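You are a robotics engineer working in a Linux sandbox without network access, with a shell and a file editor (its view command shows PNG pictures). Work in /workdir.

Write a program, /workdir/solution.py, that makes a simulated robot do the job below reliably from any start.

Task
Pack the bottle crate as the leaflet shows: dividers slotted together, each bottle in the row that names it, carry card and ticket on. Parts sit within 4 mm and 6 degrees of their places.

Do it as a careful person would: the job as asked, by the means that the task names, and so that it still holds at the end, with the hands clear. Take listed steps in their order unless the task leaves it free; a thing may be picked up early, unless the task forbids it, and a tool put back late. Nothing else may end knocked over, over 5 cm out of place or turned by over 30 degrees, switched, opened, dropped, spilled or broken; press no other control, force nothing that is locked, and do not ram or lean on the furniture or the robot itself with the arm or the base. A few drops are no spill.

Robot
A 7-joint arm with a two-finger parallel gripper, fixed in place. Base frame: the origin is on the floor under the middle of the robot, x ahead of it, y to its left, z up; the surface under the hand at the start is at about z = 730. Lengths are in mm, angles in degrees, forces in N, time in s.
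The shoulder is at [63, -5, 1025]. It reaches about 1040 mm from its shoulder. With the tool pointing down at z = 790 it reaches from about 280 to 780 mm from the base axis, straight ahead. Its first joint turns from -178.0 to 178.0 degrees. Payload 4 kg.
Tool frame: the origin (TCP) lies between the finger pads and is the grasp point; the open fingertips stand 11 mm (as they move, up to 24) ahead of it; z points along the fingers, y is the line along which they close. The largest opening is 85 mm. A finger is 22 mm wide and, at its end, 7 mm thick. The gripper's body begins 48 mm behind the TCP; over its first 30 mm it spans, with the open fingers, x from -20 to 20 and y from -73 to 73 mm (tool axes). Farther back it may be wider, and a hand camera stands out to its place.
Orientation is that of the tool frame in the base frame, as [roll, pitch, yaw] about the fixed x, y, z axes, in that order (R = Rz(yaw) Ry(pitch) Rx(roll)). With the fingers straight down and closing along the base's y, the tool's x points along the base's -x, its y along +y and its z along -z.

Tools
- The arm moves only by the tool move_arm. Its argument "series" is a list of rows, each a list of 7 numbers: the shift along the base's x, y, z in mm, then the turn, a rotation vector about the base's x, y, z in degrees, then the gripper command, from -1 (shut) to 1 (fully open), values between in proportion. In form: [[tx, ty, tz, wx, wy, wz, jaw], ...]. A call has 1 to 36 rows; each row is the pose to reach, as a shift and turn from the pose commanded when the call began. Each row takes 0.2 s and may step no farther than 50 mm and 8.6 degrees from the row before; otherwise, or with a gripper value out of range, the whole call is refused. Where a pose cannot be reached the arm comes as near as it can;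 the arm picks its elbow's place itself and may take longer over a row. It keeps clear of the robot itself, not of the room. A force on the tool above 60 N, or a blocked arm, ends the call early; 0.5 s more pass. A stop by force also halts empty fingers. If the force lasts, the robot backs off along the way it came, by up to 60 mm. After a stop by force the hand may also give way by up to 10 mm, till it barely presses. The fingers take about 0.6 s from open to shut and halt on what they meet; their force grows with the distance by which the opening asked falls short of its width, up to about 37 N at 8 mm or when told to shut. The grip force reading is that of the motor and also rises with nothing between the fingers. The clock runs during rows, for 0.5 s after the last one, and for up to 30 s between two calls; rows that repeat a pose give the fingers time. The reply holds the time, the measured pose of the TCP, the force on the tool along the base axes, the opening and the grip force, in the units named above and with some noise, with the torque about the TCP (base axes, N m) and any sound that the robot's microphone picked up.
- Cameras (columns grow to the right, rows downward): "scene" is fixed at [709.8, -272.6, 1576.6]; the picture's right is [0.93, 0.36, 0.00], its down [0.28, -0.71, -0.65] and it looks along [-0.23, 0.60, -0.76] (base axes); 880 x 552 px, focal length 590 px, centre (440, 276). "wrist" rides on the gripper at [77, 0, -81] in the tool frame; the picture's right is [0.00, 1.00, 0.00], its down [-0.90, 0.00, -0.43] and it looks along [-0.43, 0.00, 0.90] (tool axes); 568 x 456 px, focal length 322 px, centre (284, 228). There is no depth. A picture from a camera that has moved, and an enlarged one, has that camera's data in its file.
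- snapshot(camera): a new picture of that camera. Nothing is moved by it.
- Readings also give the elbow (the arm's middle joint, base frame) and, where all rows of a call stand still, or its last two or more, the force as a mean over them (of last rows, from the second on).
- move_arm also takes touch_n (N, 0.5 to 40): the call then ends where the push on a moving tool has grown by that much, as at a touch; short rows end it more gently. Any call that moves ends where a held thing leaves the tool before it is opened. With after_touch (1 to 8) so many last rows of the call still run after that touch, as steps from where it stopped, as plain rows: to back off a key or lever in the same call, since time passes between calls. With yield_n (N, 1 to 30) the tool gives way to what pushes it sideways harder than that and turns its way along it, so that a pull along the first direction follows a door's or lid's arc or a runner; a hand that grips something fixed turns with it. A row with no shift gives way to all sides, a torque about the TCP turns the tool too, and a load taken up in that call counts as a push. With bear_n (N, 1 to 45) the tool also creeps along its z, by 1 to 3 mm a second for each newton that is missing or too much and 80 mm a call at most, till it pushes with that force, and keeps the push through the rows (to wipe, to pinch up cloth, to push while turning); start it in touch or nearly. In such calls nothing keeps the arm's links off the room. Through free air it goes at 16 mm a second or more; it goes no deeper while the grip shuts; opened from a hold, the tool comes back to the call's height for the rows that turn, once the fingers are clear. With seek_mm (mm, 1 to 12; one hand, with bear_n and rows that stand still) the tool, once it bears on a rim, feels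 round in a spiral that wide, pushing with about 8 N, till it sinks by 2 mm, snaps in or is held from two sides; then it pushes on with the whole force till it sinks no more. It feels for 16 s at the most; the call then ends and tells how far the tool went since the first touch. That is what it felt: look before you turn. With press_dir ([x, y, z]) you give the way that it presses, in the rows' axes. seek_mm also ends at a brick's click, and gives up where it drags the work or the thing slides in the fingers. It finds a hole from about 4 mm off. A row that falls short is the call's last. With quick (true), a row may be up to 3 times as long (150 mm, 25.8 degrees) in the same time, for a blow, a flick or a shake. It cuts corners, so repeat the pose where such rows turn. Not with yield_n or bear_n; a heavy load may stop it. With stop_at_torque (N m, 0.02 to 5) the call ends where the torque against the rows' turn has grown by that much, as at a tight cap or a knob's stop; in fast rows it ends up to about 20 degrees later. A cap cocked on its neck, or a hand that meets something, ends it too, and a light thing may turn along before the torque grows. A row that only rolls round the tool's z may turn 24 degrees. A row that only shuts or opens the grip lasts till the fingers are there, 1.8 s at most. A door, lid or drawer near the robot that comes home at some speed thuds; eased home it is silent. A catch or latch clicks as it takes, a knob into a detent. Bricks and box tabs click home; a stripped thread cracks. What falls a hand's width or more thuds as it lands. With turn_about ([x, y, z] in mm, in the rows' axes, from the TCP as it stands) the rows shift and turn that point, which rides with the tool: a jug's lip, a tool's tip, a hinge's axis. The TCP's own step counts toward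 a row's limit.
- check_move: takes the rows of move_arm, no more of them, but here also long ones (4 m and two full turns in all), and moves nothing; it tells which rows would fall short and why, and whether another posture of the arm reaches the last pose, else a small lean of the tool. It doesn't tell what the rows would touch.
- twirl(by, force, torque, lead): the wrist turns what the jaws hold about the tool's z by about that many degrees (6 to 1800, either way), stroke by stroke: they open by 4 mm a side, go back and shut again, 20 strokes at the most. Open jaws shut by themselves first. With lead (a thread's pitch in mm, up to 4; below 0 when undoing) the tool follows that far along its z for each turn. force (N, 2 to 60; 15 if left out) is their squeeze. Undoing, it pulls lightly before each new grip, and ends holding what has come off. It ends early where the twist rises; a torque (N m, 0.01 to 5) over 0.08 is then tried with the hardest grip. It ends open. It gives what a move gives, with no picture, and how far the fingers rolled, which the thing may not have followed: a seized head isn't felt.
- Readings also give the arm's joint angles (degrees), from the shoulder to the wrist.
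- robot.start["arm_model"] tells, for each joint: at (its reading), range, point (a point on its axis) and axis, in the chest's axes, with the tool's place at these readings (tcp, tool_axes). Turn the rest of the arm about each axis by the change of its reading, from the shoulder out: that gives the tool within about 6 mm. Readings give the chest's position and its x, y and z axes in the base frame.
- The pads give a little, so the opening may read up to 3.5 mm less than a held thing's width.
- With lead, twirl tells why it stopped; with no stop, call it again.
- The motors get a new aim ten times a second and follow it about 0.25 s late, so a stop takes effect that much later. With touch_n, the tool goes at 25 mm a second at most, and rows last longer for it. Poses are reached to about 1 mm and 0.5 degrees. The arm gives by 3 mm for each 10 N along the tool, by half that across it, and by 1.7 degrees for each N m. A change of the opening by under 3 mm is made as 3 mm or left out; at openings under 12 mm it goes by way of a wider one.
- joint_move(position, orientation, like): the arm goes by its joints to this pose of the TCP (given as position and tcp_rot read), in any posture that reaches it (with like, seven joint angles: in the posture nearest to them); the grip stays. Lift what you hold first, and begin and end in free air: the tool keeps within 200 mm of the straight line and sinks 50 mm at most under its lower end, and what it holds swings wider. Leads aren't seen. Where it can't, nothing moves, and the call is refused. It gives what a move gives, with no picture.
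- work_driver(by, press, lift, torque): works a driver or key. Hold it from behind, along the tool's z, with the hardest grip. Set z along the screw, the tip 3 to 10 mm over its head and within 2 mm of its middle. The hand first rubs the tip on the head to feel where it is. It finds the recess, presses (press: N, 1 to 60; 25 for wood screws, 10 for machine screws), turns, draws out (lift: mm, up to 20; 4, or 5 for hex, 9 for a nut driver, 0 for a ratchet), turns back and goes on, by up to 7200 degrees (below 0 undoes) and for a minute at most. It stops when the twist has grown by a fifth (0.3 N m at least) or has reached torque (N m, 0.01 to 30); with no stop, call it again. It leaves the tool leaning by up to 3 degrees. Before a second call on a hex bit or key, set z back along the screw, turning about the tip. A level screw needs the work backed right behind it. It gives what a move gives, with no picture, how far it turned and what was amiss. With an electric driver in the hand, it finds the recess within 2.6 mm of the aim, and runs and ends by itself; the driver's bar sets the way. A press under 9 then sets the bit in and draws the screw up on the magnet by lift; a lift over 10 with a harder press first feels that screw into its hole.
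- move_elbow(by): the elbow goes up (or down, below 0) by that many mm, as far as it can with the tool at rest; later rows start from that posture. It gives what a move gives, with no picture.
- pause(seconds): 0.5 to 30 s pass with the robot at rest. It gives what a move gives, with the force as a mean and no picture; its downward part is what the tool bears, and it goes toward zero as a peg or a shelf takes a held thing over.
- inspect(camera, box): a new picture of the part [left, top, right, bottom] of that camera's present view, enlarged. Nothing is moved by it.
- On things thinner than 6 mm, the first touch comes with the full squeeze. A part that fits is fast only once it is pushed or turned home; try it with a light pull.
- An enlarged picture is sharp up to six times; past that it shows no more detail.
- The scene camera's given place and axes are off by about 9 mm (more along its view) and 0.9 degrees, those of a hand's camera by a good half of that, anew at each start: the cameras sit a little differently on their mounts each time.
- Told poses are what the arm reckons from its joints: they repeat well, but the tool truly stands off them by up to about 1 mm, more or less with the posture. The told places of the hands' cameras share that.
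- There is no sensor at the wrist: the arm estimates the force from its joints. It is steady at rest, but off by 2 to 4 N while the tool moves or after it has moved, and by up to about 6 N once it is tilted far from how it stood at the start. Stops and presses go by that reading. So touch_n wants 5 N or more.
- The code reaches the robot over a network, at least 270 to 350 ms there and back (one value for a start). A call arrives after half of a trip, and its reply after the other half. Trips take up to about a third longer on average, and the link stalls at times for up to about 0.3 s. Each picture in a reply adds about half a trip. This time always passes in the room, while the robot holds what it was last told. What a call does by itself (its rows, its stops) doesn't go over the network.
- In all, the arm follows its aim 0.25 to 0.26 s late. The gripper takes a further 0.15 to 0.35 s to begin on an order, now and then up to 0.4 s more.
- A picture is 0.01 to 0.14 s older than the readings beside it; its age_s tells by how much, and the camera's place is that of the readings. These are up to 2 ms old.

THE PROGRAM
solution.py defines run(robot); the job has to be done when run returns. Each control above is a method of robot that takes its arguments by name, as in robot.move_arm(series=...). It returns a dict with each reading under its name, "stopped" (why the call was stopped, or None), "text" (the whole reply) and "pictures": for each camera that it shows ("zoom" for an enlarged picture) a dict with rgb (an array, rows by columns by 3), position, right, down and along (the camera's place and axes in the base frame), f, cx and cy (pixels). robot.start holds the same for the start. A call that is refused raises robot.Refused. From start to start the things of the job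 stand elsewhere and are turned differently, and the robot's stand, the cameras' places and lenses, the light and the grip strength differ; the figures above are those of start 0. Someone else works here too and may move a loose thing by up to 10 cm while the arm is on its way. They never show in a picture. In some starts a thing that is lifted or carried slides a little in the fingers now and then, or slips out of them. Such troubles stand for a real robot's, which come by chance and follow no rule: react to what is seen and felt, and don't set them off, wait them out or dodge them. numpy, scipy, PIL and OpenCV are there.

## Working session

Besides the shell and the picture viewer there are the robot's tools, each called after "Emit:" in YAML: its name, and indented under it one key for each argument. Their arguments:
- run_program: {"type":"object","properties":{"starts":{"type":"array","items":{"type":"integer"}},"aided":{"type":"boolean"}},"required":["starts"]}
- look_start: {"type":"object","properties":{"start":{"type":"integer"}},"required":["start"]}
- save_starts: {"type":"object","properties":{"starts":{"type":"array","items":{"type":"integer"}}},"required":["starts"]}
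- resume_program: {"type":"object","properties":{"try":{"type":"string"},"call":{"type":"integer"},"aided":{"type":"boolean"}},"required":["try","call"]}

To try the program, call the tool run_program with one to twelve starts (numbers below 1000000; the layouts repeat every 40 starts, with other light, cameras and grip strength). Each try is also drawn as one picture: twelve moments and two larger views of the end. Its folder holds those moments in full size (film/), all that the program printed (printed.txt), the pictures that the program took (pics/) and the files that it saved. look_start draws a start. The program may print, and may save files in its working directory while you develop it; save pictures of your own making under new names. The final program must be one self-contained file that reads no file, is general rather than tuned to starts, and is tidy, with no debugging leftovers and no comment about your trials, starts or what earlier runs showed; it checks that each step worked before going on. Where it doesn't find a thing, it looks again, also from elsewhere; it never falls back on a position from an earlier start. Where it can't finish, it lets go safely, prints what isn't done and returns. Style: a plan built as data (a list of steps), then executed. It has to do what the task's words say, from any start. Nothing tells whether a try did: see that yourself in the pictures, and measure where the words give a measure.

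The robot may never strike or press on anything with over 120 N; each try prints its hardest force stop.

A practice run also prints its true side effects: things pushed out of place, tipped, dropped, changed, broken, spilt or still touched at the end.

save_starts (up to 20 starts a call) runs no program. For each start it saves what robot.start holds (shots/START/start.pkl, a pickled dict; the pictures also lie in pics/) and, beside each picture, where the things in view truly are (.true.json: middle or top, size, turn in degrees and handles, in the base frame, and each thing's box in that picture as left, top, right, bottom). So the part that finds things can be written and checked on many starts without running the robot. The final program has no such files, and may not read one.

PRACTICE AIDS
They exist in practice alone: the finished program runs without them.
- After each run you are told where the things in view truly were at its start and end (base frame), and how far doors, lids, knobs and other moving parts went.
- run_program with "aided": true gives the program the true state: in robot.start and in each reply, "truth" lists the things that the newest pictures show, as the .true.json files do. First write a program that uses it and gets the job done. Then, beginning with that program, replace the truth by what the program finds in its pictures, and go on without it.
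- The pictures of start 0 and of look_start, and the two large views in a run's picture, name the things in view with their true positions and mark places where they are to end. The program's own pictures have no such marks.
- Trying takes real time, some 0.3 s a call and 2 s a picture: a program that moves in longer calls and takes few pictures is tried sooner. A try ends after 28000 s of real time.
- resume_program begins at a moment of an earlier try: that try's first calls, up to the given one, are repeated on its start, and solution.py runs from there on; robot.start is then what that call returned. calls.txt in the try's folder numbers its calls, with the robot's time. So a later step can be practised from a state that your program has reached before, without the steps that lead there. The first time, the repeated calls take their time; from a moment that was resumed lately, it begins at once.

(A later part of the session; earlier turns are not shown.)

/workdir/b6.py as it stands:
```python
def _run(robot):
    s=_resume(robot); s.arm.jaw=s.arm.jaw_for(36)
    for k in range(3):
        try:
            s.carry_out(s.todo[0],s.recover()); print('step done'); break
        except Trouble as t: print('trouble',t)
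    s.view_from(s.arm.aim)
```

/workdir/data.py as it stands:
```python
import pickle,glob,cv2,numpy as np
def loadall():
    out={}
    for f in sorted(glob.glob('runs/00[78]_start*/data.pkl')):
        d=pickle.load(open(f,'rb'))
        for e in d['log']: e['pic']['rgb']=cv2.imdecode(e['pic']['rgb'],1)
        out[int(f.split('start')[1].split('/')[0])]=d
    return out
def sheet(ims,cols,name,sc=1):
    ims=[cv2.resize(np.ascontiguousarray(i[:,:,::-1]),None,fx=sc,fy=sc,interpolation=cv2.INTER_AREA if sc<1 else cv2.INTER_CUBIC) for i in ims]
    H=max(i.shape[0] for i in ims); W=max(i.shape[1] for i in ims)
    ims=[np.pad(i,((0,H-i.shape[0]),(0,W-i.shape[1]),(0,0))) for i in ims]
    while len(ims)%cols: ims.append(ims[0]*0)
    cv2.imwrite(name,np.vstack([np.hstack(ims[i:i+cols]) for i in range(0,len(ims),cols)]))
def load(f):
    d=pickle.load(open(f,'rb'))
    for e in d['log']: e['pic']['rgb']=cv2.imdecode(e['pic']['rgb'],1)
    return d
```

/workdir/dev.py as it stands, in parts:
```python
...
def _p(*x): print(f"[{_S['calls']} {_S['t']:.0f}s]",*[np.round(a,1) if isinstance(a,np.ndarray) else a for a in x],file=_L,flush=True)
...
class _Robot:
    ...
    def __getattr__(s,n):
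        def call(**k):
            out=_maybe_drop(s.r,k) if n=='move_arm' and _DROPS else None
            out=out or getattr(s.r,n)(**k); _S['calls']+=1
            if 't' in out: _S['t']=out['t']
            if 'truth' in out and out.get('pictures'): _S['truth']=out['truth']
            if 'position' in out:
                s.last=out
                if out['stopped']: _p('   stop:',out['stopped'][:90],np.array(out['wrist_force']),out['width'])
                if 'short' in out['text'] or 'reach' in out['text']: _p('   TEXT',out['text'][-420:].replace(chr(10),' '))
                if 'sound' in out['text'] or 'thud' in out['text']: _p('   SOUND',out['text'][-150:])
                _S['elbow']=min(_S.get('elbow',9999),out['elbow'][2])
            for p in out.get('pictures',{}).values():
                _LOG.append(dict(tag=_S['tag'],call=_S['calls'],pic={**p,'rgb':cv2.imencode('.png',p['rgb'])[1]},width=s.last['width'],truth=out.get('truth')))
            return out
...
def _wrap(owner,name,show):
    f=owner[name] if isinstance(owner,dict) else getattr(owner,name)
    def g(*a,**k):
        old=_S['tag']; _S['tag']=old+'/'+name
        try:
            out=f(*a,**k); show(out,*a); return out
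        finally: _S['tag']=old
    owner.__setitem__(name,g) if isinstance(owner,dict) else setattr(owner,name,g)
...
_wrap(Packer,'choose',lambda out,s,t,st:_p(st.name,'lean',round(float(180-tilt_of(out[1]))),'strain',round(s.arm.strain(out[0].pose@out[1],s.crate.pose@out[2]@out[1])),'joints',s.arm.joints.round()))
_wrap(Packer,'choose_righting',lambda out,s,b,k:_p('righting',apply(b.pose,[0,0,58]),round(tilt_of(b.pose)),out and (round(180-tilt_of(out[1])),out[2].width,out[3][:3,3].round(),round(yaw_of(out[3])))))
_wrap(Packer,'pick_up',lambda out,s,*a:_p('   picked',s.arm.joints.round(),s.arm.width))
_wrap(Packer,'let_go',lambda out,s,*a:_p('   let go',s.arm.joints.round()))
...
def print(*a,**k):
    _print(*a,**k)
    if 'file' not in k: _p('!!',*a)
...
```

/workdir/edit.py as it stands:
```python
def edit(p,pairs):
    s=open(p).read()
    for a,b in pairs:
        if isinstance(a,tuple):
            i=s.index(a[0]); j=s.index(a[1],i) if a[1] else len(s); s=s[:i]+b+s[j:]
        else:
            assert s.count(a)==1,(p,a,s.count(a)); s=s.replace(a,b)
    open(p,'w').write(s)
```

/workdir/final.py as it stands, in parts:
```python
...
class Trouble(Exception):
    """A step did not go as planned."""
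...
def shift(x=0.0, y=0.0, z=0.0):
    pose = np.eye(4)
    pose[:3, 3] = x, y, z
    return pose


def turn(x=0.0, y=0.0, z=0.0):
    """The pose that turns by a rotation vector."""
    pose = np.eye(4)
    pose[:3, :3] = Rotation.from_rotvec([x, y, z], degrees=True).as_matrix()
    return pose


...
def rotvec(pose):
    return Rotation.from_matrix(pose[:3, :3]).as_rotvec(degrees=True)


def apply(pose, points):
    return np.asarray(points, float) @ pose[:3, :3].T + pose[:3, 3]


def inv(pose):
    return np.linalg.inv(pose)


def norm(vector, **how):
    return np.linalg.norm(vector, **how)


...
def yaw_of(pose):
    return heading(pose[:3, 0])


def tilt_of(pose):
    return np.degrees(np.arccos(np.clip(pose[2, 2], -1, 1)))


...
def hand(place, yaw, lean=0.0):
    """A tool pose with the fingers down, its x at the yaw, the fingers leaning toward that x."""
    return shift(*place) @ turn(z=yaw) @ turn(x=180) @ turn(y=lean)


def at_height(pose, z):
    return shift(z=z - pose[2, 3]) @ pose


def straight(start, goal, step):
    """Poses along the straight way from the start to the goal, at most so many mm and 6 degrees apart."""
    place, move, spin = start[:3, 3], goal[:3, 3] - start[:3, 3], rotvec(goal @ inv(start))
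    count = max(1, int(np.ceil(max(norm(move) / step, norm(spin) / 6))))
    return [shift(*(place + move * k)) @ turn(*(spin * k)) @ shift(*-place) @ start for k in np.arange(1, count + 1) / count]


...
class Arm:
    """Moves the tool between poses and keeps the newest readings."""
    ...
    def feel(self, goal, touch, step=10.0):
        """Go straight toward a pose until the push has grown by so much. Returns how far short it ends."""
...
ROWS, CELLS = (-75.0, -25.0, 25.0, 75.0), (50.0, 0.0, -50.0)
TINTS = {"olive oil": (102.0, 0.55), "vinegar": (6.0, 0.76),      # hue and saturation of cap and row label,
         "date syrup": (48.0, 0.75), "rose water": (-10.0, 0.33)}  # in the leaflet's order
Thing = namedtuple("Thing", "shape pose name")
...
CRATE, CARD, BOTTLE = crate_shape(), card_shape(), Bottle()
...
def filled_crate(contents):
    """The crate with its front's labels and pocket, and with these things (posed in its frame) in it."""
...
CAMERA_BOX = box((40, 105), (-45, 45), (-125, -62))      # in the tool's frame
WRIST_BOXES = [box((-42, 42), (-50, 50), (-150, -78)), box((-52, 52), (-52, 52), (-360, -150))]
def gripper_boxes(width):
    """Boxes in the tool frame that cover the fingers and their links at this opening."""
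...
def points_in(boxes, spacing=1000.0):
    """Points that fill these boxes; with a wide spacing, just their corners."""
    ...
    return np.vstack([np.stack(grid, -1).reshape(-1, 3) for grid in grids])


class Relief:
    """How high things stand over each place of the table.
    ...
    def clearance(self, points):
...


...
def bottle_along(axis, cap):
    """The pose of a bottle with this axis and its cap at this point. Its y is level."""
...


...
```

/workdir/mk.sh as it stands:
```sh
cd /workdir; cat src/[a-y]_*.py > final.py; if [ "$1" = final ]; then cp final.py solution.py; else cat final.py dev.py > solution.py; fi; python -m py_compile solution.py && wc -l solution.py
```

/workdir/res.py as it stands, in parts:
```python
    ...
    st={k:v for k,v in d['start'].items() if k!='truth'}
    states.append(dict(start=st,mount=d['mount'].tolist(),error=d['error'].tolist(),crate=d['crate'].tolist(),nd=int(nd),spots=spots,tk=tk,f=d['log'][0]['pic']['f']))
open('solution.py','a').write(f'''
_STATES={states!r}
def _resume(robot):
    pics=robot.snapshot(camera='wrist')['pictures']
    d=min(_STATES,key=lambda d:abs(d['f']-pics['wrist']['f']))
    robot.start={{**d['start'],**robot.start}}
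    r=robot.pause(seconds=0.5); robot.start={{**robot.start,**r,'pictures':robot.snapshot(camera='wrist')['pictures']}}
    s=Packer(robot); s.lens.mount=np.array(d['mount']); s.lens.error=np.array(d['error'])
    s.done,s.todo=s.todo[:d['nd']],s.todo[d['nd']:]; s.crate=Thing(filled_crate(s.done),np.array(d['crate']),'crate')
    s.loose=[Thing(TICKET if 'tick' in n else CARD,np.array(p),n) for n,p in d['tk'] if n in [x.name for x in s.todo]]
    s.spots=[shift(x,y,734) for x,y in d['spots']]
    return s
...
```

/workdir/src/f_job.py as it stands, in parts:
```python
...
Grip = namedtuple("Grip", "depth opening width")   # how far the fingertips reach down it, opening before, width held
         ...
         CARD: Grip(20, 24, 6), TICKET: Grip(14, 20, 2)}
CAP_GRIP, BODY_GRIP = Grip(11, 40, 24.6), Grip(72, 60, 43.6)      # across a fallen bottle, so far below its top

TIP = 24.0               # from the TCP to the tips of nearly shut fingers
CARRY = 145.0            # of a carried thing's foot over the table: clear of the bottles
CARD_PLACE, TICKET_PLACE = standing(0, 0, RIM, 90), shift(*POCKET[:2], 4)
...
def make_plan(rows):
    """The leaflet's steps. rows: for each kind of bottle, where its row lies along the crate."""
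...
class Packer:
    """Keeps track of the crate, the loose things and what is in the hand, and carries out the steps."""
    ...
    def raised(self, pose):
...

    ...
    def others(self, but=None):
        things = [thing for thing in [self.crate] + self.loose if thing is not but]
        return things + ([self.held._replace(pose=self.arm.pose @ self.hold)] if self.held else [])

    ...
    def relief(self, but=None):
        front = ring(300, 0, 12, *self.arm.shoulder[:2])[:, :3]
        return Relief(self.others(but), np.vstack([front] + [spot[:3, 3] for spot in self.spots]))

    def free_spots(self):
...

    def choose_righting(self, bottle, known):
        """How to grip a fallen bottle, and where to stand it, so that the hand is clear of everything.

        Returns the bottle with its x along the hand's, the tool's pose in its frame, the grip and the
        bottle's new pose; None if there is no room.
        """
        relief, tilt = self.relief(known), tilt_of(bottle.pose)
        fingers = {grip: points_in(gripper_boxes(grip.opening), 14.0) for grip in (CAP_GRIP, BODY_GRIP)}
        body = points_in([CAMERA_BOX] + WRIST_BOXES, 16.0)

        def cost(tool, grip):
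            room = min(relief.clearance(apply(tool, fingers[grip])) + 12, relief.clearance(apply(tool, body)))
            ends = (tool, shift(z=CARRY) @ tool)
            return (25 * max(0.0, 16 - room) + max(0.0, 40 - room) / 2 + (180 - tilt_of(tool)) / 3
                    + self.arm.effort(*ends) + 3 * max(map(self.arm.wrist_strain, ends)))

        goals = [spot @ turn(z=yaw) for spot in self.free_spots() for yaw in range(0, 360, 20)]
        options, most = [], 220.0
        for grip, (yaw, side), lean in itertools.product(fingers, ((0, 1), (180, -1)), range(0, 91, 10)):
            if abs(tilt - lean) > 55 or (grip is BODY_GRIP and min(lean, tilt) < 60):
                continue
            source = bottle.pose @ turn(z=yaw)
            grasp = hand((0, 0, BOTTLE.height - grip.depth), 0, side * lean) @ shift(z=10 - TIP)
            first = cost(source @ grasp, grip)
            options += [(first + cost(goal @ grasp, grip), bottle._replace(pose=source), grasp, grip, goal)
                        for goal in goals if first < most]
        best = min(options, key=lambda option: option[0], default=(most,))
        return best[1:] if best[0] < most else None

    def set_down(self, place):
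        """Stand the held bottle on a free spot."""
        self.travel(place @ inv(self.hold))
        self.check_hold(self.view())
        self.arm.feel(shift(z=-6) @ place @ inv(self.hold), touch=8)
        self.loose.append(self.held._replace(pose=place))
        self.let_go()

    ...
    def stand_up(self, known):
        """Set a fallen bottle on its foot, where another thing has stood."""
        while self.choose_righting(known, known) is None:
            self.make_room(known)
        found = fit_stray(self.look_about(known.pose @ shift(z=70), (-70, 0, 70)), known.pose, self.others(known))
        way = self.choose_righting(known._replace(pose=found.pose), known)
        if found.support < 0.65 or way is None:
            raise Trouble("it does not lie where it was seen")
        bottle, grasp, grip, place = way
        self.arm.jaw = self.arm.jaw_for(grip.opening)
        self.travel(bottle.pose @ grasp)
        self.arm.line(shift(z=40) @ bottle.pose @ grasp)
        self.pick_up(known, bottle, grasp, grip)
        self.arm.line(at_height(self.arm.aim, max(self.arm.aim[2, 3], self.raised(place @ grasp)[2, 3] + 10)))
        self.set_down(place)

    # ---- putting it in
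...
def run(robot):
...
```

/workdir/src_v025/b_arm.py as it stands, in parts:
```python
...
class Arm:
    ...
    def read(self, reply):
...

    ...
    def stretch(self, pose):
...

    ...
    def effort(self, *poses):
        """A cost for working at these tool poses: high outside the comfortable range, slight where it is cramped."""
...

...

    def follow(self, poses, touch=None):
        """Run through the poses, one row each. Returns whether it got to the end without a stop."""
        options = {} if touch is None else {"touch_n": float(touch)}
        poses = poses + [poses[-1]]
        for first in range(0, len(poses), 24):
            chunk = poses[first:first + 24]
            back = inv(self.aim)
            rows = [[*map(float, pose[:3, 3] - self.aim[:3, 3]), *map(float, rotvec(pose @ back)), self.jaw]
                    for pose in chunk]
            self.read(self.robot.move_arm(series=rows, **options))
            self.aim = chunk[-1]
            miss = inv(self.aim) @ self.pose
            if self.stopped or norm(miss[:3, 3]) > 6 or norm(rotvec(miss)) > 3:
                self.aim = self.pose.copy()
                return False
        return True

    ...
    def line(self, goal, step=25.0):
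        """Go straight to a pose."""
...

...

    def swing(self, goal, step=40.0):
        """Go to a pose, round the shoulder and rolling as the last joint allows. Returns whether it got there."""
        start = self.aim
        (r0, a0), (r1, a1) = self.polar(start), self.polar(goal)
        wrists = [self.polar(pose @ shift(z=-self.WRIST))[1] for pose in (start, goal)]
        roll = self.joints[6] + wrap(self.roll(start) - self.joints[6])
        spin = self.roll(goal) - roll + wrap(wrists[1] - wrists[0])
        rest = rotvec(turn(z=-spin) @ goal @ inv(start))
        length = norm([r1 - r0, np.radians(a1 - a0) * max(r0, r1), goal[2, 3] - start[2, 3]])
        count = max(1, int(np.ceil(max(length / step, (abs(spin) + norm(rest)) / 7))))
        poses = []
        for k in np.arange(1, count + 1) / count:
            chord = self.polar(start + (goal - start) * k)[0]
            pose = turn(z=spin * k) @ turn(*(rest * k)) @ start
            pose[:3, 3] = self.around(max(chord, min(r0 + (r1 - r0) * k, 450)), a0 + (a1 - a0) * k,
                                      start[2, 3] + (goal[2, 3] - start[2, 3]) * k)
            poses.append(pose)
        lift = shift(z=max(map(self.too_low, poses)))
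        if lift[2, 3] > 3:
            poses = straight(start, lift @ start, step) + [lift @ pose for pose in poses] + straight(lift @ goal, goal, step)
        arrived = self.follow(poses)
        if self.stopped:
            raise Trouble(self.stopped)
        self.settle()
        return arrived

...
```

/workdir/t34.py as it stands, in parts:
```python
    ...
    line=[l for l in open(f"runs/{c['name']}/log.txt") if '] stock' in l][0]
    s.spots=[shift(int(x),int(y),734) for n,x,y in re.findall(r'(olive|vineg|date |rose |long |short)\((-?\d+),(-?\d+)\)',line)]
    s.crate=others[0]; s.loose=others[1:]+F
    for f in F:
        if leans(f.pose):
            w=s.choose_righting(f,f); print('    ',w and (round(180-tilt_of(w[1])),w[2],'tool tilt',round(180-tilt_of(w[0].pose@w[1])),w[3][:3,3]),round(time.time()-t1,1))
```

```bash
cd /workdir && cat b1.py | head -40; cut -c1-900 runs/015_start14/printed.txt | head -20
```

```text
def _run(robot):
    s=_resume(robot); a=s.arm; step=s.todo[0]
    entry=s.take(s.nearest('ticket'),step)
    s.line_up(entry@shift(z=60))
    for h in (60,14):
        a.line(s.tool_for(entry@shift(z=h))); v=s.view(); s.check_hold(v); s.check_crate(v)
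    def probe(x,y):
        e=shift(x,y)@entry
        a.line(s.tool_for(e@shift(z=7)))
        return round(9-a.feel(s.tool_for(e@shift(z=-9)),touch=5,step=2),1)
    ys=[0,-.7,-1.4,-2.1,-2.8,-3.5,.7,1.4]; D=[probe(0,y) for y in ys]; print('y',[(y,float(k)) for y,k in zip(ys,D)],a.joints)
    y=ys[int(np.argmax(D))]; print('x',[(x,float(probe(x,y))) for x in (0,1,2,3,4.5,-1,-2,-3,-4.5,0)])
    a.line(s.tool_for(entry@shift(z=14))); v=s.view(); s.check_hold(v); s.check_crate(v)
    for dy,dz in ((-5,0),(-10,0),(-15,0),(-20,0),(-30,0)):
        m=s.crate.pose[:3,:3]@[0,dy,dz]; print(dy,round(norm(apply(shift(*m)@a.aim,[0,0,-309.5])-a.shoulder)),robot.check_move(series=[[*map(float,m),0,0,0,-1]])['text'][:200])
y [(0, -1.0), (-0.7, -0.7), (-1.4, -0.5), (-2.1, -0.2), (-2.8, -1.0), (-3.5, -0.8), (0.7, -0.5), (1.4, -0.7)] [  88.6   50.5   53.2  142.9   13.6    8.  -146.6]
x [(0, -0.5), (1, -0.5), (2, -0.6), (3, -0.6), (4.5, -0.4), (-1, -0.5), (-2, -0.5), (-3, -0.2), (-4.5, 3.2), (0, -0.3)]
-5 253 every row is in reach
-10 249 every row is in reach
-15 246 every row is in reach
-20 242 would fall short: row 1 (row 1: joint 4 at its end (1 is at the shoulder); short by 10.0 mm and 0.0 degrees; another posture of the arm reaches the last pose)
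-30 236 would fall short: row 1 (row 1: joint 4 at its end (1 is at the shoulder); short by 20.0 mm and 0.0 degrees; another posture of the arm reaches the last pose)
```

```bash
cd /workdir && python - <<'E'
from edit import edit
edit('src/b_arm.py',[
('''    def follow(self, poses, touch=None):''','''    def rows(self, poses):
        back = inv(self.aim)
        return [[*map(float, pose[:3, 3] - self.aim[:3, 3]), *map(float, rotvec(pose @ back)), self.jaw] for pose in poses]

    def can_follow(self, poses):
        """Whether the arm would reach all of these poses in turn."""
        some = poses[::-1][::len(poses) // 30 + 1][::-1]
        try:
            return "would fall short" not in self.robot.check_move(series=self.rows(some))["text"]
        except self.robot.Refused:
            return False

    def follow(self, poses, touch=None):'''),
('''            back = inv(self.aim)
            rows = [[*map(float, pose[:3, 3] - self.aim[:3, 3]), *map(float, rotvec(pose @ back)), self.jaw]
                    for pose in chunk]
            self.read(self.robot.move_arm(series=rows, **options))
''','''            self.read(self.robot.move_arm(series=self.rows(chunk), **options))
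'''),
('''    def swing(self, goal, step=40.0):
        """Go to a pose, round the shoulder and rolling as the last joint allows. Returns whether it got there."""
''','''    def arc(self, goal, step=40.0):
        """Poses along a way to the goal that goes round the shoulder and rolls as the last joint allows."""
'''),
('''        if lift[2, 3] > 3:
            poses = straight(start, lift @ start, step) + [lift @ pose for pose in poses] + straight(lift @ goal, goal, step)
        arrived = self.follow(poses)
''','''        if lift[2, 3] < 3:
            return poses
        return straight(start, lift @ start, step) + [lift @ pose for pose in poses] + straight(lift @ goal, goal, step)

    def swing(self, goal):
        """Go along the arc to a pose. Returns whether it got there."""
        arrived = self.follow(self.arc(goal))
'''),
])
edit('src/f_job.py',[
(('    def choose_righting(','    def set_down('),'''    def awkwardness(self, tool, grip, relief):
        """A cost for working at a fallen bottle with the tool at this pose."""
        room = min(relief.clearance(apply(tool, FINGER_POINTS[grip])) + 12, relief.clearance(apply(tool, HAND_POINTS)))
        ends = (tool, shift(z=CARRY) @ tool)
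        lean, cramp = 180 - tilt_of(tool), max(0.0, 420 - min(map(self.arm.stretch, ends)))
        return (25 * max(0.0, 16 - room) + max(0.0, 40 - room) / 2 + (lean / 8) ** 2 + lean * cramp / 100
                + self.arm.effort(*ends) + 3 * max(map(self.arm.wrist_strain, ends)))

    def places_for(self, grasp, grip, relief):
        """Where a bottle that is gripped so can be stood: pairs of a cost and its pose, the best first."""
        places = [spot @ turn(z=yaw) for spot in self.free_spots() for yaw in range(0, 360, 20)]
        costs = [self.awkwardness(place @ grasp, grip, relief) for place in places]
        return [(costs[index], places[index]) for index in np.argsort(costs) if costs[index] < AWKWARD]

    def choose_righting(self, bottle, known):
        """How to grip a fallen bottle so that the hand is clear of everything, there and where it is stood up.

        Returns the bottle with its x along the hand's, the tool's pose in its frame and the grip; or None.
        """
        relief, tilt, options = self.relief(known), tilt_of(bottle.pose), []
        for grip, (yaw, side), lean in itertools.product(FINGER_POINTS, ((0, 1), (180, -1)), range(0, 91, 10)):
            if abs(tilt - lean) > 55 or (grip is BODY_GRIP and min(lean, tilt) < 60):
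                continue
            source = bottle.pose @ turn(z=yaw)
            grasp = hand((0, 0, BOTTLE.height - grip.depth), 0, side * lean) @ shift(z=10 - TIP)
            first = self.awkwardness(source @ grasp, grip, relief)
            if first < AWKWARD:
                options += [(first + second, bottle._replace(pose=source), grasp, grip)
                            for second, _ in self.places_for(grasp, grip, relief)[:1]]
        return min(options, key=lambda option: option[0])[1:] if options else None

'''),
('''        bottle, grasp, grip, place = way
''','''        bottle, grasp, grip = way
'''),
('''        self.arm.line(at_height(self.arm.aim, max(self.arm.aim[2, 3], self.raised(place @ grasp)[2, 3] + 10)))
        self.set_down(place)
''','''        places = [place for _, place in self.places_for(grasp, grip, self.relief())[:20]]
        height = max(pose[2, 3] for pose in (self.arm.aim, self.raised(self.spots[0] @ grasp)))
        self.arm.line(at_height(self.arm.aim, height + 10))
        for place in places:
            if self.arm.can_follow(self.arm.arc(self.raised(place @ grasp)) + [place @ grasp]):
                self.set_down(place)
                return
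        raise Trouble("the arm cannot stand it up")
'''),
('''        return Relief(self.others(but), np''','''        things = [thing for thing in [self.crate] + self.loose if thing is not but]
        return Relief(things, np'''),
('''
TIP = 24.0''','''FINGER_POINTS = {grip: points_in(gripper_boxes(grip.opening), 14.0) for grip in (CAP_GRIP, BODY_GRIP)}
HAND_POINTS = points_in([CAMERA_BOX] + WRIST_BOXES, 16.0)
AWKWARD = 170.0          # the highest cost of a hand's pose that is tried at a fallen bottle

TIP = 24.0'''),
])
s=open('dev.py').read()
s=s.replace("""out[2].width,out[3][:3,3].round(),round(yaw_of(out[3])))""","""out[2].width)""")
s=s.replace("_wrap(Packer,'pick_up'","_wrap(Arm,'can_follow',lambda out,s,p:_p('   can follow',out,p[-1][:3,3],round(yaw_of(p[-1])),round(s.stretch(p[-1]))))\n_wrap(Packer,'pick_up'")
s=s.replace("if 'position' in out:","if 'position' in out and n!='check_move':")
open('dev.py','w').write(s)
s=open('res.py').read()
s=s.replace("f=d['log'][0]['pic']['f']","f=int(run.split('start')[1])").replace("""    pics=robot.snapshot(camera='wrist')['pictures']
    d=min(_STATES,key=lambda d:abs(d['f']-pics['wrist']['f']))
""","""    import os
    d=_STATES[0]
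""")
open('res.py','w').write(s)
s=open('t34.py').read()
s=s.replace("w[3][:3,3])","[(round(c),p[:2,3],round(yaw_of(p))) for c,p in s.places_for(w[1],w[2],s.relief(f))[:2]])").replace("|long |short)",")")
s=s.replace("    s.crate=others[0]","    s.spots.append(shift(*np.mean([(int(x),int(y),734) for x,y in re.findall(r'short\\((-?\\d+),(-?\\d+)\\)',line)],axis=0)))\n    s.crate=others[0]")
open('t34.py','w').write(s)
E
sh mk.sh; python t34.py
```

```text
1663 solution.py
025_start45 [328.0, 318.0, 754.0] 98 [(array([327., 317., 755.]), 98)] 15
     None 0.2
025_start59 [640.0, 274.0, 792.0] 36 [(array([641., 273., 791.]), 37)] 13
     (30, Grip(depth=11, opening=40, width=24.6), 'tool tilt', 7, [(14, array([-13.  , 600.33]), -160), (14, array([564., 378.]), 20)]) 0.6
025_start51 [369.0, 525.0, 860.0] 0 [(array([368., 525., 861.]), 1)] 15
025_start52 [474.0, 328.0, 848.0] 40 [(array([473., 329., 849.]), 39)] 17
     (20, Grip(depth=11, opening=40, width=24.6), 'tool tilt', 19, [(6, array([ 65., 514.]), -160), (6, array([633., 308.]), 0)]) 0.7
025_start55 [425.0, 63.0, 849.0] 39 [(array([425.,  63., 849.]), 39)] 18
     (20, Grip(depth=11, opening=40, width=24.6), 'tool tilt', 19, [(6, array([ 485., -314.]), 0), (6, array([ 485., -314.]), 40)]) 0.6
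025_start56 [333.0, 328.0, 820.0] 100 [(array([333., 329., 820.]), 100)] 18
     (70, Grip(depth=11, opening=40, width=24.6), 'tool tilt', 30, [(80, array([-41.  , 547.67]), -20), (103, array([-41.  , 547.67]), -120)]) 0.3
025_start58 [477.0, 377.0, 825.0] 85 [(array([477., 378., 826.]), 82)] 17
     None 0.2
025_start42 [345.0, 427.0, 847.0] 30 [(array([345., 426., 848.]), 31)] 16
     (20, Grip(depth=11, opening=40, width=24.6), 'tool tilt', 11, [(6, array([597., 272.]), -100), (6, array([597., 272.]), 180)]) 0.8
025_start42 [461.0, 511.0, 752.0] 90 [(array([460., 510., 752.]), 91)] 15
     None 0.0
025_start51 [265.0, 472.0, 810.0] 104 [(array([265., 473., 810.]), 105), (array([329., 528., 795.]), 2)] 18
     (80, Grip(depth=11, opening=40, width=24.6), 'tool tilt', 25, [(117, array([428., 245.]), 140), (155, array([ 19.33, 633.  ]), -120)]) 0.4
```

```bash
cd /workdir && sed -i 's/^AWKWARD = 170.0/AWKWARD = 230.0/' src/f_job.py && python res.py b6.py 025_start56:5
```

```text
1663 solution.py
[56]
```

Emit:
resume_program:
  try: "025_start56"
  call: 136
  aided: true

```text
start 56: the program ran to its end; ended at 489 s after 75 calls; force stops 0; side effects: none; picture: runs/027_start56/film.png
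truly, at the start (base frame, mm): bottle crate middle [346.0, 384.0, 780.0], turned -41.0 degrees; short divider middle [-65.0, 525.0, 767.0], turned -46.0 degrees; short divider middle [-40.0, 548.0, 767.0], turned -46.0 degrees; short divider middle [-16.0, 572.0, 767.0], turned -46.0 degrees; long divider middle [40.0, 563.0, 767.0], turned -46.0 degrees; long divider middle [64.0, 587.0, 767.0], turned -46.0 degrees; carry card middle [140.0, 660.0, 765.0], turned -46.0 degrees; round ticket middle [57.0, 448.0, 756.0], turned -46.0 degrees; small olive oil bottle middle [566.0, 191.0, 792.0], turned -146.0 degrees; small olive oil bottle middle [513.0, 18.0, 792.0], turned 29.0 degrees; small olive oil bottle middle [562.0, 308.0, 792.0], turned -72.0 degrees; small vinegar bottle middle [509.0, 135.0, 792.0], turned 103.0 degrees; small vinegar bottle middle [392.0, 138.0, 792.0], turned -45.0 degrees; small vinegar bottle middle [682.0, 188.0, 792.0], turned 2.0 degrees; small date syrup bottle middle [569.0, 74.0, 792.0], turned 140.0 degrees; small date syrup bottle middle [626.0, 131.0, 792.0], turned -109.0 degrees
truly, at the end (base frame, mm): bottle crate middle [345.0, 383.0, 780.0], turned -41.0 degrees; short divider middle [348.0, 386.0, 769.0], turned -131.0 degrees; short divider middle [310.0, 419.0, 769.0], turned -131.0 degrees; short divider middle [386.0, 354.0, 769.0], turned -130.0 degrees; long divider middle [364.0, 405.0, 769.0], turned -41.0 degrees; long divider middle [332.0, 368.0, 769.0], turned -40.0 degrees; carry card middle [140.0, 660.0, 765.0], turned -46.0 degrees; round ticket middle [57.0, 447.0, 756.0], turned -46.0 degrees; small olive oil bottle middle [324.0, 472.0, 794.0], turned -36.0 degrees; small olive oil bottle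 middle [-40.0, 547.0, 792.0], turned 39.0 degrees; small olive oil bottle middle [562.0, 308.0, 792.0], turned -72.0 degrees; small vinegar bottle middle [509.0, 135.0, 792.0], turned 103.0 degrees; small vinegar bottle middle [392.0, 138.0, 792.0], turned -45.0 degrees; small vinegar bottle middle [682.0, 188.0, 792.0], turned 2.0 degrees; small date syrup bottle middle [569.0, 74.0, 792.0], turned 140.0 degrees; small date syrup bottle middle [626.0, 131.0, 792.0], turned -109.0 degrees
step done
```

```bash
cd /workdir && cut -c1-230 runs/027_start56/log.txt | grep -v tints | head -40; python res.py b6.py 025_start58:12
```

```text
[18 338s]    check_crate crate sup 0.00 e 0.00 n 0 d [0. 0. 0.] [ 0.  0. -0.] truth[0.1 0.3 0. ] yaw -0.5 tilt 0
[25 357s]    shown_in_place bottle sup 0.39 e 0.44 n 195 d [ 5.2 -3.1  0. ] [0. 0. 0.] 
[38 388s] stock crate(348,386) olive(562,307) olive(565,191) vineg(509,135) rose (452,78) rose (448,195) date (622,248) vineg(392,138) date (569,75) date (625,131) vineg(682,188) rose (505,251) carry(140,660) ticke(57,448) olive(3
[38 388s] righting [333.  328.6 820.4] 99 (70, 24.6)
[44 421s]    stand_up bottle sup 0.91 e 0.98 n 285 d [1.8 0.1 0.4] [ 0.2 -0.7 -0. ] 
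[44 421s]    stand_up bottle sup 0.90 e 0.98 n 284 d [0.1 0.  0. ] [ 0.  -0.1 -0. ] 
[44 421s] righting [332.9 328.8 819.2] 99 (70, 43.6)
[47 428s]    feel short -0.1 [1.7 0.6 2.6] 59.9
[50 434s]    picked [ 29.  49. -69. 102.  65.  91.  30.] 43.2
[52 435s]    can follow True [-30.9 539.2 783.8] 140 400
[54 440s]    check_hold bottle sup 0.86 e 1.00 n 85 d [-1.4  0.8  2.2] [-0. -0. -0.] truth[ 1.1 -1.5 -3.5] yaw 79.9 tilt 1
[54 440s]    check_hold bottle sup 0.91 e 1.00 n 85 d [-2.   0.8  1.8] [-0.   0.7 -0. ] truth[ 1.7 -1.6 -3.1] yaw 79.9 tilt 1
[55 447s]    stop: stopped in row 15: the force on the tool changed by as much as was asked; the commanded po [-1.9  0.3 -1.6] 43.2
[55 447s]    feel short 19.5 [-1.9  0.3 -1.6] 43.2
[57 451s]    let go [ 30.  73. -62. 119.  69. -13.  16.]
[57 451s] olive oil lean 0 strain 0 joints [ 30.  73. -62. 119.  69. -13.  16.]
[60 459s]    take bottle sup 0.99 e 1.00 n 91 d [0.3 0.4 0. ] [0. 0. 0.] truth[ 0.4 -1.   0. ] yaw 4.0 tilt 0
[62 461s]    take bottle sup 0.98 e 1.00 n 91 d [0.1 0.  0. ] [0. 0. 0.] truth[ 0.3 -1.   0. ] yaw 4.0 tilt 0
[63 464s]    feel short -0.3 [0.9 0.  1. ] 40.3
[66 470s]    picked [  2.  39. -38.  68.  23.  80.  -7.] 24.8
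[68 474s]    check_hold bottle sup 0.95 e 1.00 n 85 d [1.6 0.7 1.4] [ 0.  0. -0.] truth[-1.6 -1.4 -1.1] yaw 3.7 tilt 0
[68 474s]    check_hold bottle sup 0.95 e 1.00 n 85 d [1.7 0.7 1.3] [ 0.  -0.1 -0. ] truth[-1.7 -1.4 -1. ] yaw 3.7 tilt 0
[68 474s]    check_crate crate sup 0.93 e 0.95 n 234 d [ 0.1 -0.2  0. ] [ 0.  0. -0.] truth[-0.   0.2  0. ] yaw -0.5 tilt 0
[70 483s]    feel short 2.1 [ 0.  -0.2  3.2] 24.8
[72 487s]    let go [ 33.  51. -58.  78.  43.  74.  48.]
[73 487s]    check_crate crate sup 0.94 e 0.95 n 292 d [-0.5 -0.2  0. ] [0.  0.  0.1] truth[0.4 0.4 0. ] yaw -0.6 tilt 0
[73 487s]    shown_in_place bottle sup 0.87 e 1.00 n 53 d [ 0.8 -0.5  0. ] [0. 0. 0.] truth[0.9 0.5 0. ] yaw 4.4 tilt 0
[73 487s] !! step done
[75 489s] end cpu 37 lowest elbow 1091.0
1663 solution.py
[58]
```

Emit:
resume_program:
  try: "025_start58"
  call: 248
  aided: true

```text
start 58: the program ran to its end; ended at 814 s after 112 calls; force stops 0; side effects: none; picture: runs/028_start58/film.png
truly, at the start (base frame, mm): bottle crate middle [448.0, 399.0, 780.0], turned -54.0 degrees; short divider middle [78.0, 535.0, 767.0], turned -43.0 degrees; short divider middle [101.0, 560.0, 767.0], turned -43.0 degrees; short divider middle [124.0, 585.0, 767.0], turned -43.0 degrees; long divider middle [180.0, 579.0, 767.0], turned -43.0 degrees; long divider middle [204.0, 604.0, 767.0], turned -43.0 degrees; carry card middle [276.0, 681.0, 765.0], turned -43.0 degrees; round ticket middle [203.0, 464.0, 756.0], turned -43.0 degrees; small olive oil bottle middle [672.0, 227.0, 792.0], turned -146.0 degrees; small olive oil bottle middle [619.0, 53.0, 792.0], turned 29.0 degrees; small olive oil bottle middle [668.0, 343.0, 792.0], turned -72.0 degrees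; small vinegar bottle middle [615.0, 170.0, 792.0], turned 103.0 degrees; small vinegar bottle middle [498.0, 173.0, 792.0], turned -45.0 degrees; small vinegar bottle middle [788.0, 223.0, 792.0], turned 2.0 degrees; small date syrup bottle middle [675.0, 110.0, 792.0], turned 140.0 degrees; small date syrup bottle middle [732.0, 166.0, 792.0], turned -109.0 degrees
truly, at the end (base frame, mm): bottle crate middle [448.0, 400.0, 780.0], turned -54.0 degrees; short divider middle [452.0, 402.0, 769.0], turned -145.0 degrees; short divider middle [423.0, 443.0, 769.0], turned -145.0 degrees; short divider middle [480.0, 361.0, 769.0], turned -145.0 degrees; long divider middle [472.0, 416.0, 769.0], turned -55.0 degrees; long divider middle [431.0, 387.0, 769.0], turned -55.0 degrees; carry card middle [276.0, 681.0, 765.0], turned -43.0 degrees; round ticket middle [203.0, 464.0, 756.0], turned -43.0 degrees; small olive oil bottle middle [408.0, 463.0, 794.0], turned -50.0 degrees; small olive oil bottle middle [449.0, 492.0, 794.0], turned 140.0 degrees; small olive oil bottle middle [367.0, 434.0, 794.0], turned 23.0 degrees; small vinegar bottle middle [438.0, 422.0, 794.0], turned -162.0 degrees; small vinegar bottle middle [478.0, 451.0, 794.0], turned 51.0 degrees; small vinegar bottle middle [396.0, 394.0, 794.0], turned 97.0 degrees; small date syrup bottle middle [506.0, 411.0, 794.0], turned -112.0 degrees; small date syrup bottle middle [477.0, 377.0, 825.0], turned -8.0 degrees
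trouble there is no room to stand it up
trouble there is no room to stand it up
trouble there is no room to stand it up
```

```bash
cd /workdir && cut -c1-230 runs/028_start58/log.txt | grep -v tints | head -40
```

```text
[18 570s]    check_crate crate sup 0.00 e 0.00 n 0 d [0. 0. 0.] [0. 0. 0.] truth[-0.   0.1  0. ] yaw 0.5 tilt 0
[25 591s]    shown_in_place bottle sup 0.40 e 0.39 n 173 d [-1.6 -0.8  0. ] [ 0.  0. -0.] truth[11.9  7.1 59. ] yaw 46.4 tilt 85
[38 620s] stock crate(451,402) rose (555,231) rose (559,114) rose (612,288) date (728,284) carry(276,681) ticke(204,465) date (494,323)[z821 tilt 85]
[38 620s] righting [477.1 378.  825.8] 85 None
[38 620s] !! trouble there is no room to stand it up
[54 657s]    check_crate crate sup 0.00 e 0.00 n 0 d [0. 0. 0.] [ 0.  0. -0.] truth[-0.3  0.2  0. ] yaw 0.5 tilt 0
[61 678s]    shown_in_place bottle sup 0.44 e 0.39 n 173 d [3.5 5.1 0. ] [ 0.  0. -0.] truth[ 6.8  1.2 59. ] yaw 46.4 tilt 85
[74 707s] stock crate(451,402) rose (555,231) rose (612,288) rose (559,114) date (728,284) carry(276,681) ticke(204,465) date (494,323)[z821 tilt 85]
[74 707s] righting [477.1 377.8 825.7] 85 None
[74 707s] !! trouble there is no room to stand it up
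[90 745s]    check_crate crate sup 0.00 e 0.00 n 0 d [0. 0. 0.] [ 0.  0. -0.] truth[-0.3  0.1  0. ] yaw 0.5 tilt 0
[97 766s]    shown_in_place bottle sup 0.44 e 0.35 n 170 d [3.3 5.1 0. ] [0. 0. 0.] truth[ 7.  1. 59.] yaw 46.4 tilt 85
[110 795s] stock crate(451,402) rose (555,230) rose (612,287) rose (559,114) date (728,284) carry(276,681) ticke(204,465) date (494,323)[z821 tilt 85]
[110 795s] righting [477.2 377.8 825.8] 85 None
[110 795s] !! trouble there is no room to stand it up
[112 813s] end cpu 90 lowest elbow 1302.1
```

```bash
cd /workdir && cat > t36.py <<'E'
from lib import *
import pickle,re
class R: pass
name='025_start58'; d=pickle.load(open(f"runs/{name}/data.pkl",'rb'))
s=Packer.__new__(Packer); rb=R(); rb.start=d['start']; s.arm=Arm(rb); s.held=None
line=[l for l in open(f"runs/{name}/log.txt") if '] stock' in l][0]
s.spots=[shift(int(x),int(y),734) for n,x,y in re.findall(r'(olive|vineg|date |rose )\((-?\d+),(-?\d+)\)',line)]+[shift(101,560,734)]
s.crate=Thing(filled_crate(make_plan(dict(zip(TINTS,ROWS)))[:12]),d['crate'],'crate')
foot=np.array([494,323,821.]); ax=np.array([477.1,378,825.8])-foot; ax/=norm(ax)
b=Thing(BOTTLE,bottle_along(ax,foot+106*ax),'x')
s.loose=[Thing(BOTTLE,shift(x,y,734),'') for x,y in ((555,231),(559,114),(612,288),(728,284))]+[b]
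rel=s.relief(b)
for grip in (CAP_GRIP,Grip(55,60,43.6),BODY_GRIP,Grip(90,60,43.6)):
  FINGER_POINTS[grip]=points_in(gripper_boxes(grip.opening),14.)
  for (yaw,side),lean in itertools.product(((0,1),(180,-1)),(60,70,80,90)):
    grasp=hand((0,0,117-grip.depth),0,side*lean)@shift(z=10-TIP); tool=b.pose@turn(z=yaw)@grasp
    P=s.places_for(grasp,grip,rel)
    print(grip.depth,side*lean,round(rel.clearance(apply(tool,FINGER_POINTS[grip]))),round(rel.clearance(apply(tool,HAND_POINTS))),round(s.awkwardness(tool,grip,rel)),P and round(P[0][0]))
E
python t36.py
```

```text
11 60 -35 -26 1089 56
11 70 -33 9 964 78
11 80 -31 45 914 []
11 90 -31 57 912 []
11 -60 -35 43 1014 56
11 -70 -33 56 964 80
11 -80 -31 57 914 189
11 -90 -31 67 912 []
55 60 -35 -2 1018 59
55 70 -33 20 968 203
55 80 -31 40 916 230
55 90 -30 53 888 []
55 -60 -35 39 1018 []
55 -70 -33 52 968 []
55 -80 -31 62 916 []
55 -90 -30 64 888 []
72 60 -12 -3 513 67
72 70 -9 18 348 200
72 80 -1 39 133 []
72 90 3 52 43 []
72 -60 -12 38 439 []
72 -70 -9 50 348 []
72 -80 -1 61 133 []
72 -90 3 65 43 []
90 60 -1 -5 551 97
90 70 14 17 15 205
90 80 16 37 7 []
90 90 16 51 6 []
90 -60 -1 37 145 []
90 -70 14 49 11 []
90 -80 16 59 7 []
90 -90 16 65 6 []
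```

```bash
cd /workdir && python - <<'E'
from edit import edit
edit('src/f_job.py',[
('''CAP_GRIP, BODY_GRIP = Grip(11, 40, 24.6), Grip(72, 60, 43.6)      # across a fallen bottle, so far below its top
FINGER_POINTS = {grip: points_in(gripper_boxes(grip.opening), 14.0) for grip in (CAP_GRIP, BODY_GRIP)}
''','''CAP_GRIP, BODY_GRIPS = Grip(11, 40, 24.6), [Grip(70, 60, 43.6), Grip(88, 60, 43.6)]      # across a fallen bottle
FINGER_POINTS = {grip: points_in(gripper_boxes(grip.opening), 14.0) for grip in [CAP_GRIP] + BODY_GRIPS}
'''),
('grip is BODY_GRIP and','grip in BODY_GRIPS and'),
('''        self.arm.feel(shift(z=-6) @ place @ inv(self.hold), touch=8)
''','''        for touch in (8, 12):      # a leaning hand may seem to touch when it doesn't
            if self.arm.feel(shift(z=-6) @ place @ inv(self.hold), touch) < 9:
                break
'''),
])
E
python res.py b6.py 025_start58:12
```

```text
1665 solution.py
[58]
```

Emit:
resume_program:
  try: "025_start58"
  call: 248
  aided: true

```text
start 58: the program ran to its end; ended at 799 s after 112 calls; force stops 0; side effects: none; picture: runs/029_start58/film.png
truly, at the start (base frame, mm): bottle crate middle [448.0, 399.0, 780.0], turned -54.0 degrees; short divider middle [78.0, 535.0, 767.0], turned -43.0 degrees; short divider middle [101.0, 560.0, 767.0], turned -43.0 degrees; short divider middle [124.0, 585.0, 767.0], turned -43.0 degrees; long divider middle [180.0, 579.0, 767.0], turned -43.0 degrees; long divider middle [204.0, 604.0, 767.0], turned -43.0 degrees; carry card middle [276.0, 681.0, 765.0], turned -43.0 degrees; round ticket middle [203.0, 464.0, 756.0], turned -43.0 degrees; small olive oil bottle middle [672.0, 227.0, 792.0], turned -146.0 degrees; small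 olive oil bottle middle [619.0, 53.0, 792.0], turned 29.0 degrees; small olive oil bottle middle [668.0, 343.0, 792.0], turned -72.0 degrees; small vinegar bottle middle [615.0, 170.0, 792.0], turned 103.0 degrees; small vinegar bottle middle [498.0, 173.0, 792.0], turned -45.0 degrees; small vinegar bottle middle [788.0, 223.0, 792.0], turned 2.0 degrees; small date syrup bottle middle [675.0, 110.0, 792.0], turned 140.0 degrees; small date syrup bottle middle [732.0, 166.0, 792.0], turned -109.0 degrees
truly, at the end (base frame, mm): bottle crate middle [448.0, 400.0, 780.0], turned -54.0 degrees; short divider middle [452.0, 402.0, 769.0], turned -145.0 degrees; short divider middle [423.0, 443.0, 769.0], turned -145.0 degrees; short divider middle [480.0, 361.0, 769.0], turned -145.0 degrees; long divider middle [472.0, 416.0, 769.0], turned -55.0 degrees; long divider middle [431.0, 387.0, 769.0], turned -55.0 degrees; carry card middle [276.0, 681.0, 765.0], turned -43.0 degrees; round ticket middle [203.0, 464.0, 756.0], turned -43.0 degrees; small olive oil bottle middle [408.0, 463.0, 794.0], turned -50.0 degrees; small olive oil bottle middle [449.0, 492.0, 794.0], turned 140.0 degrees; small olive oil bottle middle [367.0, 434.0, 794.0], turned 23.0 degrees; small vinegar bottle middle [438.0, 422.0, 794.0], turned -162.0 degrees; small vinegar bottle middle [478.0, 451.0, 794.0], turned 51.0 degrees; small vinegar bottle middle [396.0, 394.0, 794.0], turned 97.0 degrees; small date syrup bottle middle [506.0, 411.0, 794.0], turned -112.0 degrees; small date syrup bottle middle [477.0, 377.0, 825.0], turned -8.0 degrees
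trouble there is no room to stand it up
trouble there is no room to stand it up
trouble there is no room to stand it up
```

```bash
cd /workdir && cut -c1-200 runs/029_start58/log.txt | grep -v 'tints\|check_crate' | head -30; python res.py b6.py 025_start52:8
```

```text
[25 590s]    shown_in_place bottle sup 0.37 e 0.41 n 176 d [-1.1 -0.7  0. ] [ 0.  0. -0.] truth[11.5  6.8 59. ] yaw 46.5 tilt 85
[38 618s] stock crate(452,402) rose (555,231) rose (559,114) rose (612,287) date (728,284) carry(276,681) ticke(204,465) date (494,323)[z820 tilt 85]
[38 618s] righting [477.2 377.9 825.3] 85 None
[38 618s] !! trouble there is no room to stand it up
[61 675s]    shown_in_place bottle sup 0.45 e 0.41 n 173 d [3.3 5.3 0. ] [ 0.  0. -0.] truth[ 7.   1.1 59. ] yaw 46.5 tilt 85
[74 701s] stock crate(451,402) rose (555,231) rose (612,287) rose (559,114) date (728,284) carry(276,681) ticke(204,465) date (494,322)[z821 tilt 85]
[74 701s] righting [477.1 377.7 825.8] 85 None
[74 701s] !! trouble there is no room to stand it up
[97 755s]    shown_in_place bottle sup 0.39 e 0.37 n 173 d [-1.7 -0.7  0. ] [ 0.  0. -0.] truth[12.   6.9 59. ] yaw 46.5 tilt 85
[110 783s] stock crate(451,402) rose (555,231) rose (612,288) rose (559,114) date (728,284) carry(276,681) ticke(204,465) date (494,323)[z820 tilt 85]
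[110 783s] righting [477.1 377.9 825.4] 85 None
[110 783s] !! trouble there is no room to stand it up
[112 798s] end cpu 78 lowest elbow 1302.1
1665 solution.py
[52]
```

Emit:
resume_program:
  try: "025_start52"
  call: 184
  aided: true

```text
start 52: the program ran to its end; ended at 583 s after 76 calls; force stops 0; side effects: none; picture: runs/030_start52/film.png
truly, at the start (base frame, mm): bottle crate middle [410.0, 385.0, 780.0], turned -45.0 degrees; short divider middle [42.0, 489.0, 767.0], turned -43.0 degrees; short divider middle [65.0, 514.0, 767.0], turned -43.0 degrees; short divider middle [89.0, 539.0, 767.0], turned -43.0 degrees; long divider middle [145.0, 532.0, 767.0], turned -43.0 degrees; long divider middle [168.0, 557.0, 767.0], turned -43.0 degrees; carry card middle [241.0, 634.0, 765.0], turned -43.0 degrees; round ticket middle [167.0, 418.0, 756.0], turned -43.0 degrees; small olive oil bottle middle [636.0, 191.0, 792.0], turned -146.0 degrees; small olive oil bottle middle [583.0, 18.0, 792.0], turned 29.0 degrees; small olive oil bottle middle [633.0, 308.0, 792.0], turned -72.0 degrees; small vinegar bottle middle [580.0, 134.0, 792.0], turned 103.0 degrees; small vinegar bottle middle [463.0, 138.0, 792.0], turned -45.0 degrees; small vinegar bottle middle [753.0, 187.0, 792.0], turned 2.0 degrees; small date syrup bottle middle [640.0, 74.0, 792.0], turned 140.0 degrees; small date syrup bottle middle [697.0, 131.0, 792.0], turned -109.0 degrees
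truly, at the end (base frame, mm): bottle crate middle [410.0, 385.0, 780.0], turned -45.0 degrees; short divider middle [412.0, 389.0, 769.0], turned -135.0 degrees; short divider middle [376.0, 424.0, 769.0], turned -135.0 degrees; short divider middle [447.0, 354.0, 769.0], turned -135.0 degrees; long divider middle [430.0, 406.0, 769.0], turned -45.0 degrees; long divider middle [394.0, 371.0, 769.0], turned -45.0 degrees; carry card middle [241.0, 634.0, 765.0], turned -43.0 degrees; round ticket middle [167.0, 417.0, 756.0], turned -43.0 degrees; small olive oil bottle middle [360.0, 441.0, 794.0], turned -41.0 degrees; small olive oil bottle middle [395.0, 477.0, 794.0], turned 149.0 degrees; small olive oil bottle middle [324.0, 406.0, 794.0], turned 33.0 degrees; small vinegar bottle middle [430.0, 441.0, 794.0], turned -137.0 degrees; small vinegar bottle middle [634.0, 308.0, 792.0], turned 76.0 degrees; small vinegar bottle middle [753.0, 187.0, 792.0], turned 2.0 degrees; small date syrup bottle middle [640.0, 74.0, 792.0], turned 140.0 degrees; small date syrup bottle middle [696.0, 131.0, 792.0], turned -109.0 degrees
step done
```

```bash
cd /workdir && cut -c1-200 runs/030_start52/log.txt | grep -v 'tints\|check_crate' | head -30; python res.py b6.py 025_start51:8
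```

```text
[25 458s]    shown_in_place bottle sup 0.40 e 0.30 n 176 d [ 4.9 -5.1  0. ] [0. 0. 0.] 
[38 485s] stock crate(412,389) vineg(580,134) rose (576,251) date (640,74) date (696,131) rose (520,194) rose (523,78) date (693,247) vineg(753,187) carry(240,634) ticke(166,417) vineg(447,354)[z804 t
[38 485s] righting [473.3 328.5 848.7] 39 (20, 24.6)
[44 515s]    stand_up bottle sup 0.96 e 0.99 n 282 d [-0.6  0.3  0.4] [-0.1  0.2  0. ] truth[40.9 -0.1  9.8] yaw 81.5 tilt 40
[44 515s]    stand_up bottle sup 0.96 e 0.99 n 281 d [ 0. -0. -0.] [-0.  0. -0.] truth[40.9 -0.2  9.8] yaw 81.4 tilt 40
[44 515s] righting [473.6 328.7 849.2] 40 (20, 24.6)
[48 527s]    feel short -0.7 [-0.4  0.7  2. ] 40.0
[51 533s]    picked [  5.  44. -41.  66.   8.  80. -84.] 24.5
[53 534s]    can follow False [ 69.5 515.6 853.2] -160 575
[54 534s]    can follow True [628.2 308.  853.2] 0 568
[56 539s]    check_hold bottle sup 0.95 e 0.89 n 82 d [ 1.3 -0.1 -0.9] [0. 0. 0.] truth[-0.1 -0.5 -0.2] yaw 76.0 tilt 0
[56 539s]    check_hold bottle sup 0.96 e 0.91 n 82 d [ 1.7 -0.2 -1.5] [ 0.  -0.4 -0. ] truth[-0.5 -0.4  0.4] yaw 76.0 tilt 0
[57 546s]    stop: stopped in row 16: the force on the tool changed by as much as was asked; the commanded po [ 0.1 -1.   1. ] 24.5
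[57 546s]    feel short 6.4 [ 0.1 -1.   1. ] 24.5
[59 550s]    let go [ 16.  46. -34.  76.  46.  55. -62.]
[59 550s] vinegar lean 0 strain 0 joints [ 16.  46. -34.  76.  46.  55. -62.]
[61 552s]    take bottle sup 0.96 e 0.87 n 91 d [0.6 0.5 0. ] [0. 0. 0.] truth[-0.2 -0.8  0. ] yaw 88.0 tilt 0
[63 554s]    take bottle sup 0.98 e 0.93 n 91 d [-0.2  0.   0. ] [0. 0. 0.] truth[ 0.  -0.8  0. ] yaw 88.0 tilt 0
[64 557s]    feel short -0.3 [-0.1  0.3  0. ] 40.0
[67 563s]    picked [-10.  42. -50.  69.  31.  83. -21.] 24.8
[69 568s]    check_hold bottle sup 0.98 e 1.00 n 91 d [1.1 0.  1.2] [ 0.  0. -0.] truth[-1.2 -0.5 -1.9] yaw 88.1 tilt 0
[69 568s]    check_hold bottle sup 0.96 e 1.00 n 91 d [ 1.1 -0.   1.1] [ 0.  -0.1 -0. ] truth[-1.3 -0.5 -1.8] yaw 88.1 tilt 0
[71 576s]    feel short 2.1 [ 0.3 -0.9  4. ] 24.8
[73 580s]    let go [ 23.  59. -67.  69.  53.  83.  52.]
[74 580s]    shown_in_place bottle sup 0.92 e 0.81 n 76 d [-0.3 -0.4  0. ] [0. 0. 0.] truth[0.9 0.4 0. ] yaw 87.8 tilt 0
[74 580s] !! step done
[76 582s] end cpu 31 lowest elbow 1223.0
1665 solution.py
[51]
```

Emit:
resume_program:
  try: "025_start51"
  call: 184
  aided: true

```text
start 51: the program ran to its end; ended at 530 s after 56 calls; force stops 0; side effects: none; picture: runs/031_start51/film.png
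truly, at the start (base frame, mm): bottle crate middle [340.0, 506.0, 780.0], turned -47.0 degrees; short divider middle [-2.0, 606.0, 767.0], turned -40.0 degrees; short divider middle [20.0, 632.0, 767.0], turned -40.0 degrees; short divider middle [42.0, 658.0, 767.0], turned -40.0 degrees; long divider middle [98.0, 655.0, 767.0], turned -40.0 degrees; long divider middle [120.0, 681.0, 767.0], turned -40.0 degrees; carry card middle [188.0, 762.0, 765.0], turned -40.0 degrees; round ticket middle [127.0, 542.0, 756.0], turned -40.0 degrees; small olive oil bottle middle [601.0, 297.0, 792.0], turned -146.0 degrees; small olive oil bottle middle [548.0, 124.0, 792.0], turned 29.0 degrees; small olive oil bottle middle [597.0, 414.0, 792.0], turned -72.0 degrees; small vinegar bottle middle [544.0, 241.0, 792.0], turned 103.0 degrees; small vinegar bottle middle [428.0, 244.0, 792.0], turned -45.0 degrees; small vinegar bottle middle [718.0, 294.0, 792.0], turned 2.0 degrees; small date syrup bottle middle [605.0, 181.0, 792.0], turned 140.0 degrees; small date syrup bottle middle [661.0, 237.0, 792.0], turned -109.0 degrees
truly, at the end (base frame, mm): bottle crate middle [340.0, 507.0, 780.0], turned -47.0 degrees; short divider middle [344.0, 510.0, 769.0], turned -136.0 degrees; short divider middle [310.0, 547.0, 769.0], turned -137.0 degrees; short divider middle [378.0, 474.0, 769.0], turned -137.0 degrees; long divider middle [362.0, 528.0, 769.0], turned -47.0 degrees; long divider middle [325.0, 494.0, 769.0], turned -47.0 degrees; carry card middle [189.0, 763.0, 765.0], turned -40.0 degrees; round ticket middle [127.0, 542.0, 756.0], turned -40.0 degrees; small olive oil bottle middle [293.0, 563.0, 794.0], turned -43.0 degrees; small olive oil bottle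 middle [330.0, 599.0, 794.0], turned 147.0 degrees; small olive oil bottle middle [257.0, 530.0, 794.0], turned 16.0 degrees; small vinegar bottle middle [544.0, 241.0, 792.0], turned 103.0 degrees; small vinegar bottle middle [364.0, 563.0, 794.0], turned 101.0 degrees; small vinegar bottle middle [718.0, 294.0, 792.0], turned 2.0 degrees; small date syrup bottle middle [605.0, 181.0, 792.0], turned 140.0 degrees; small date syrup bottle middle [661.0, 237.0, 792.0], turned -109.0 degrees
step done
```

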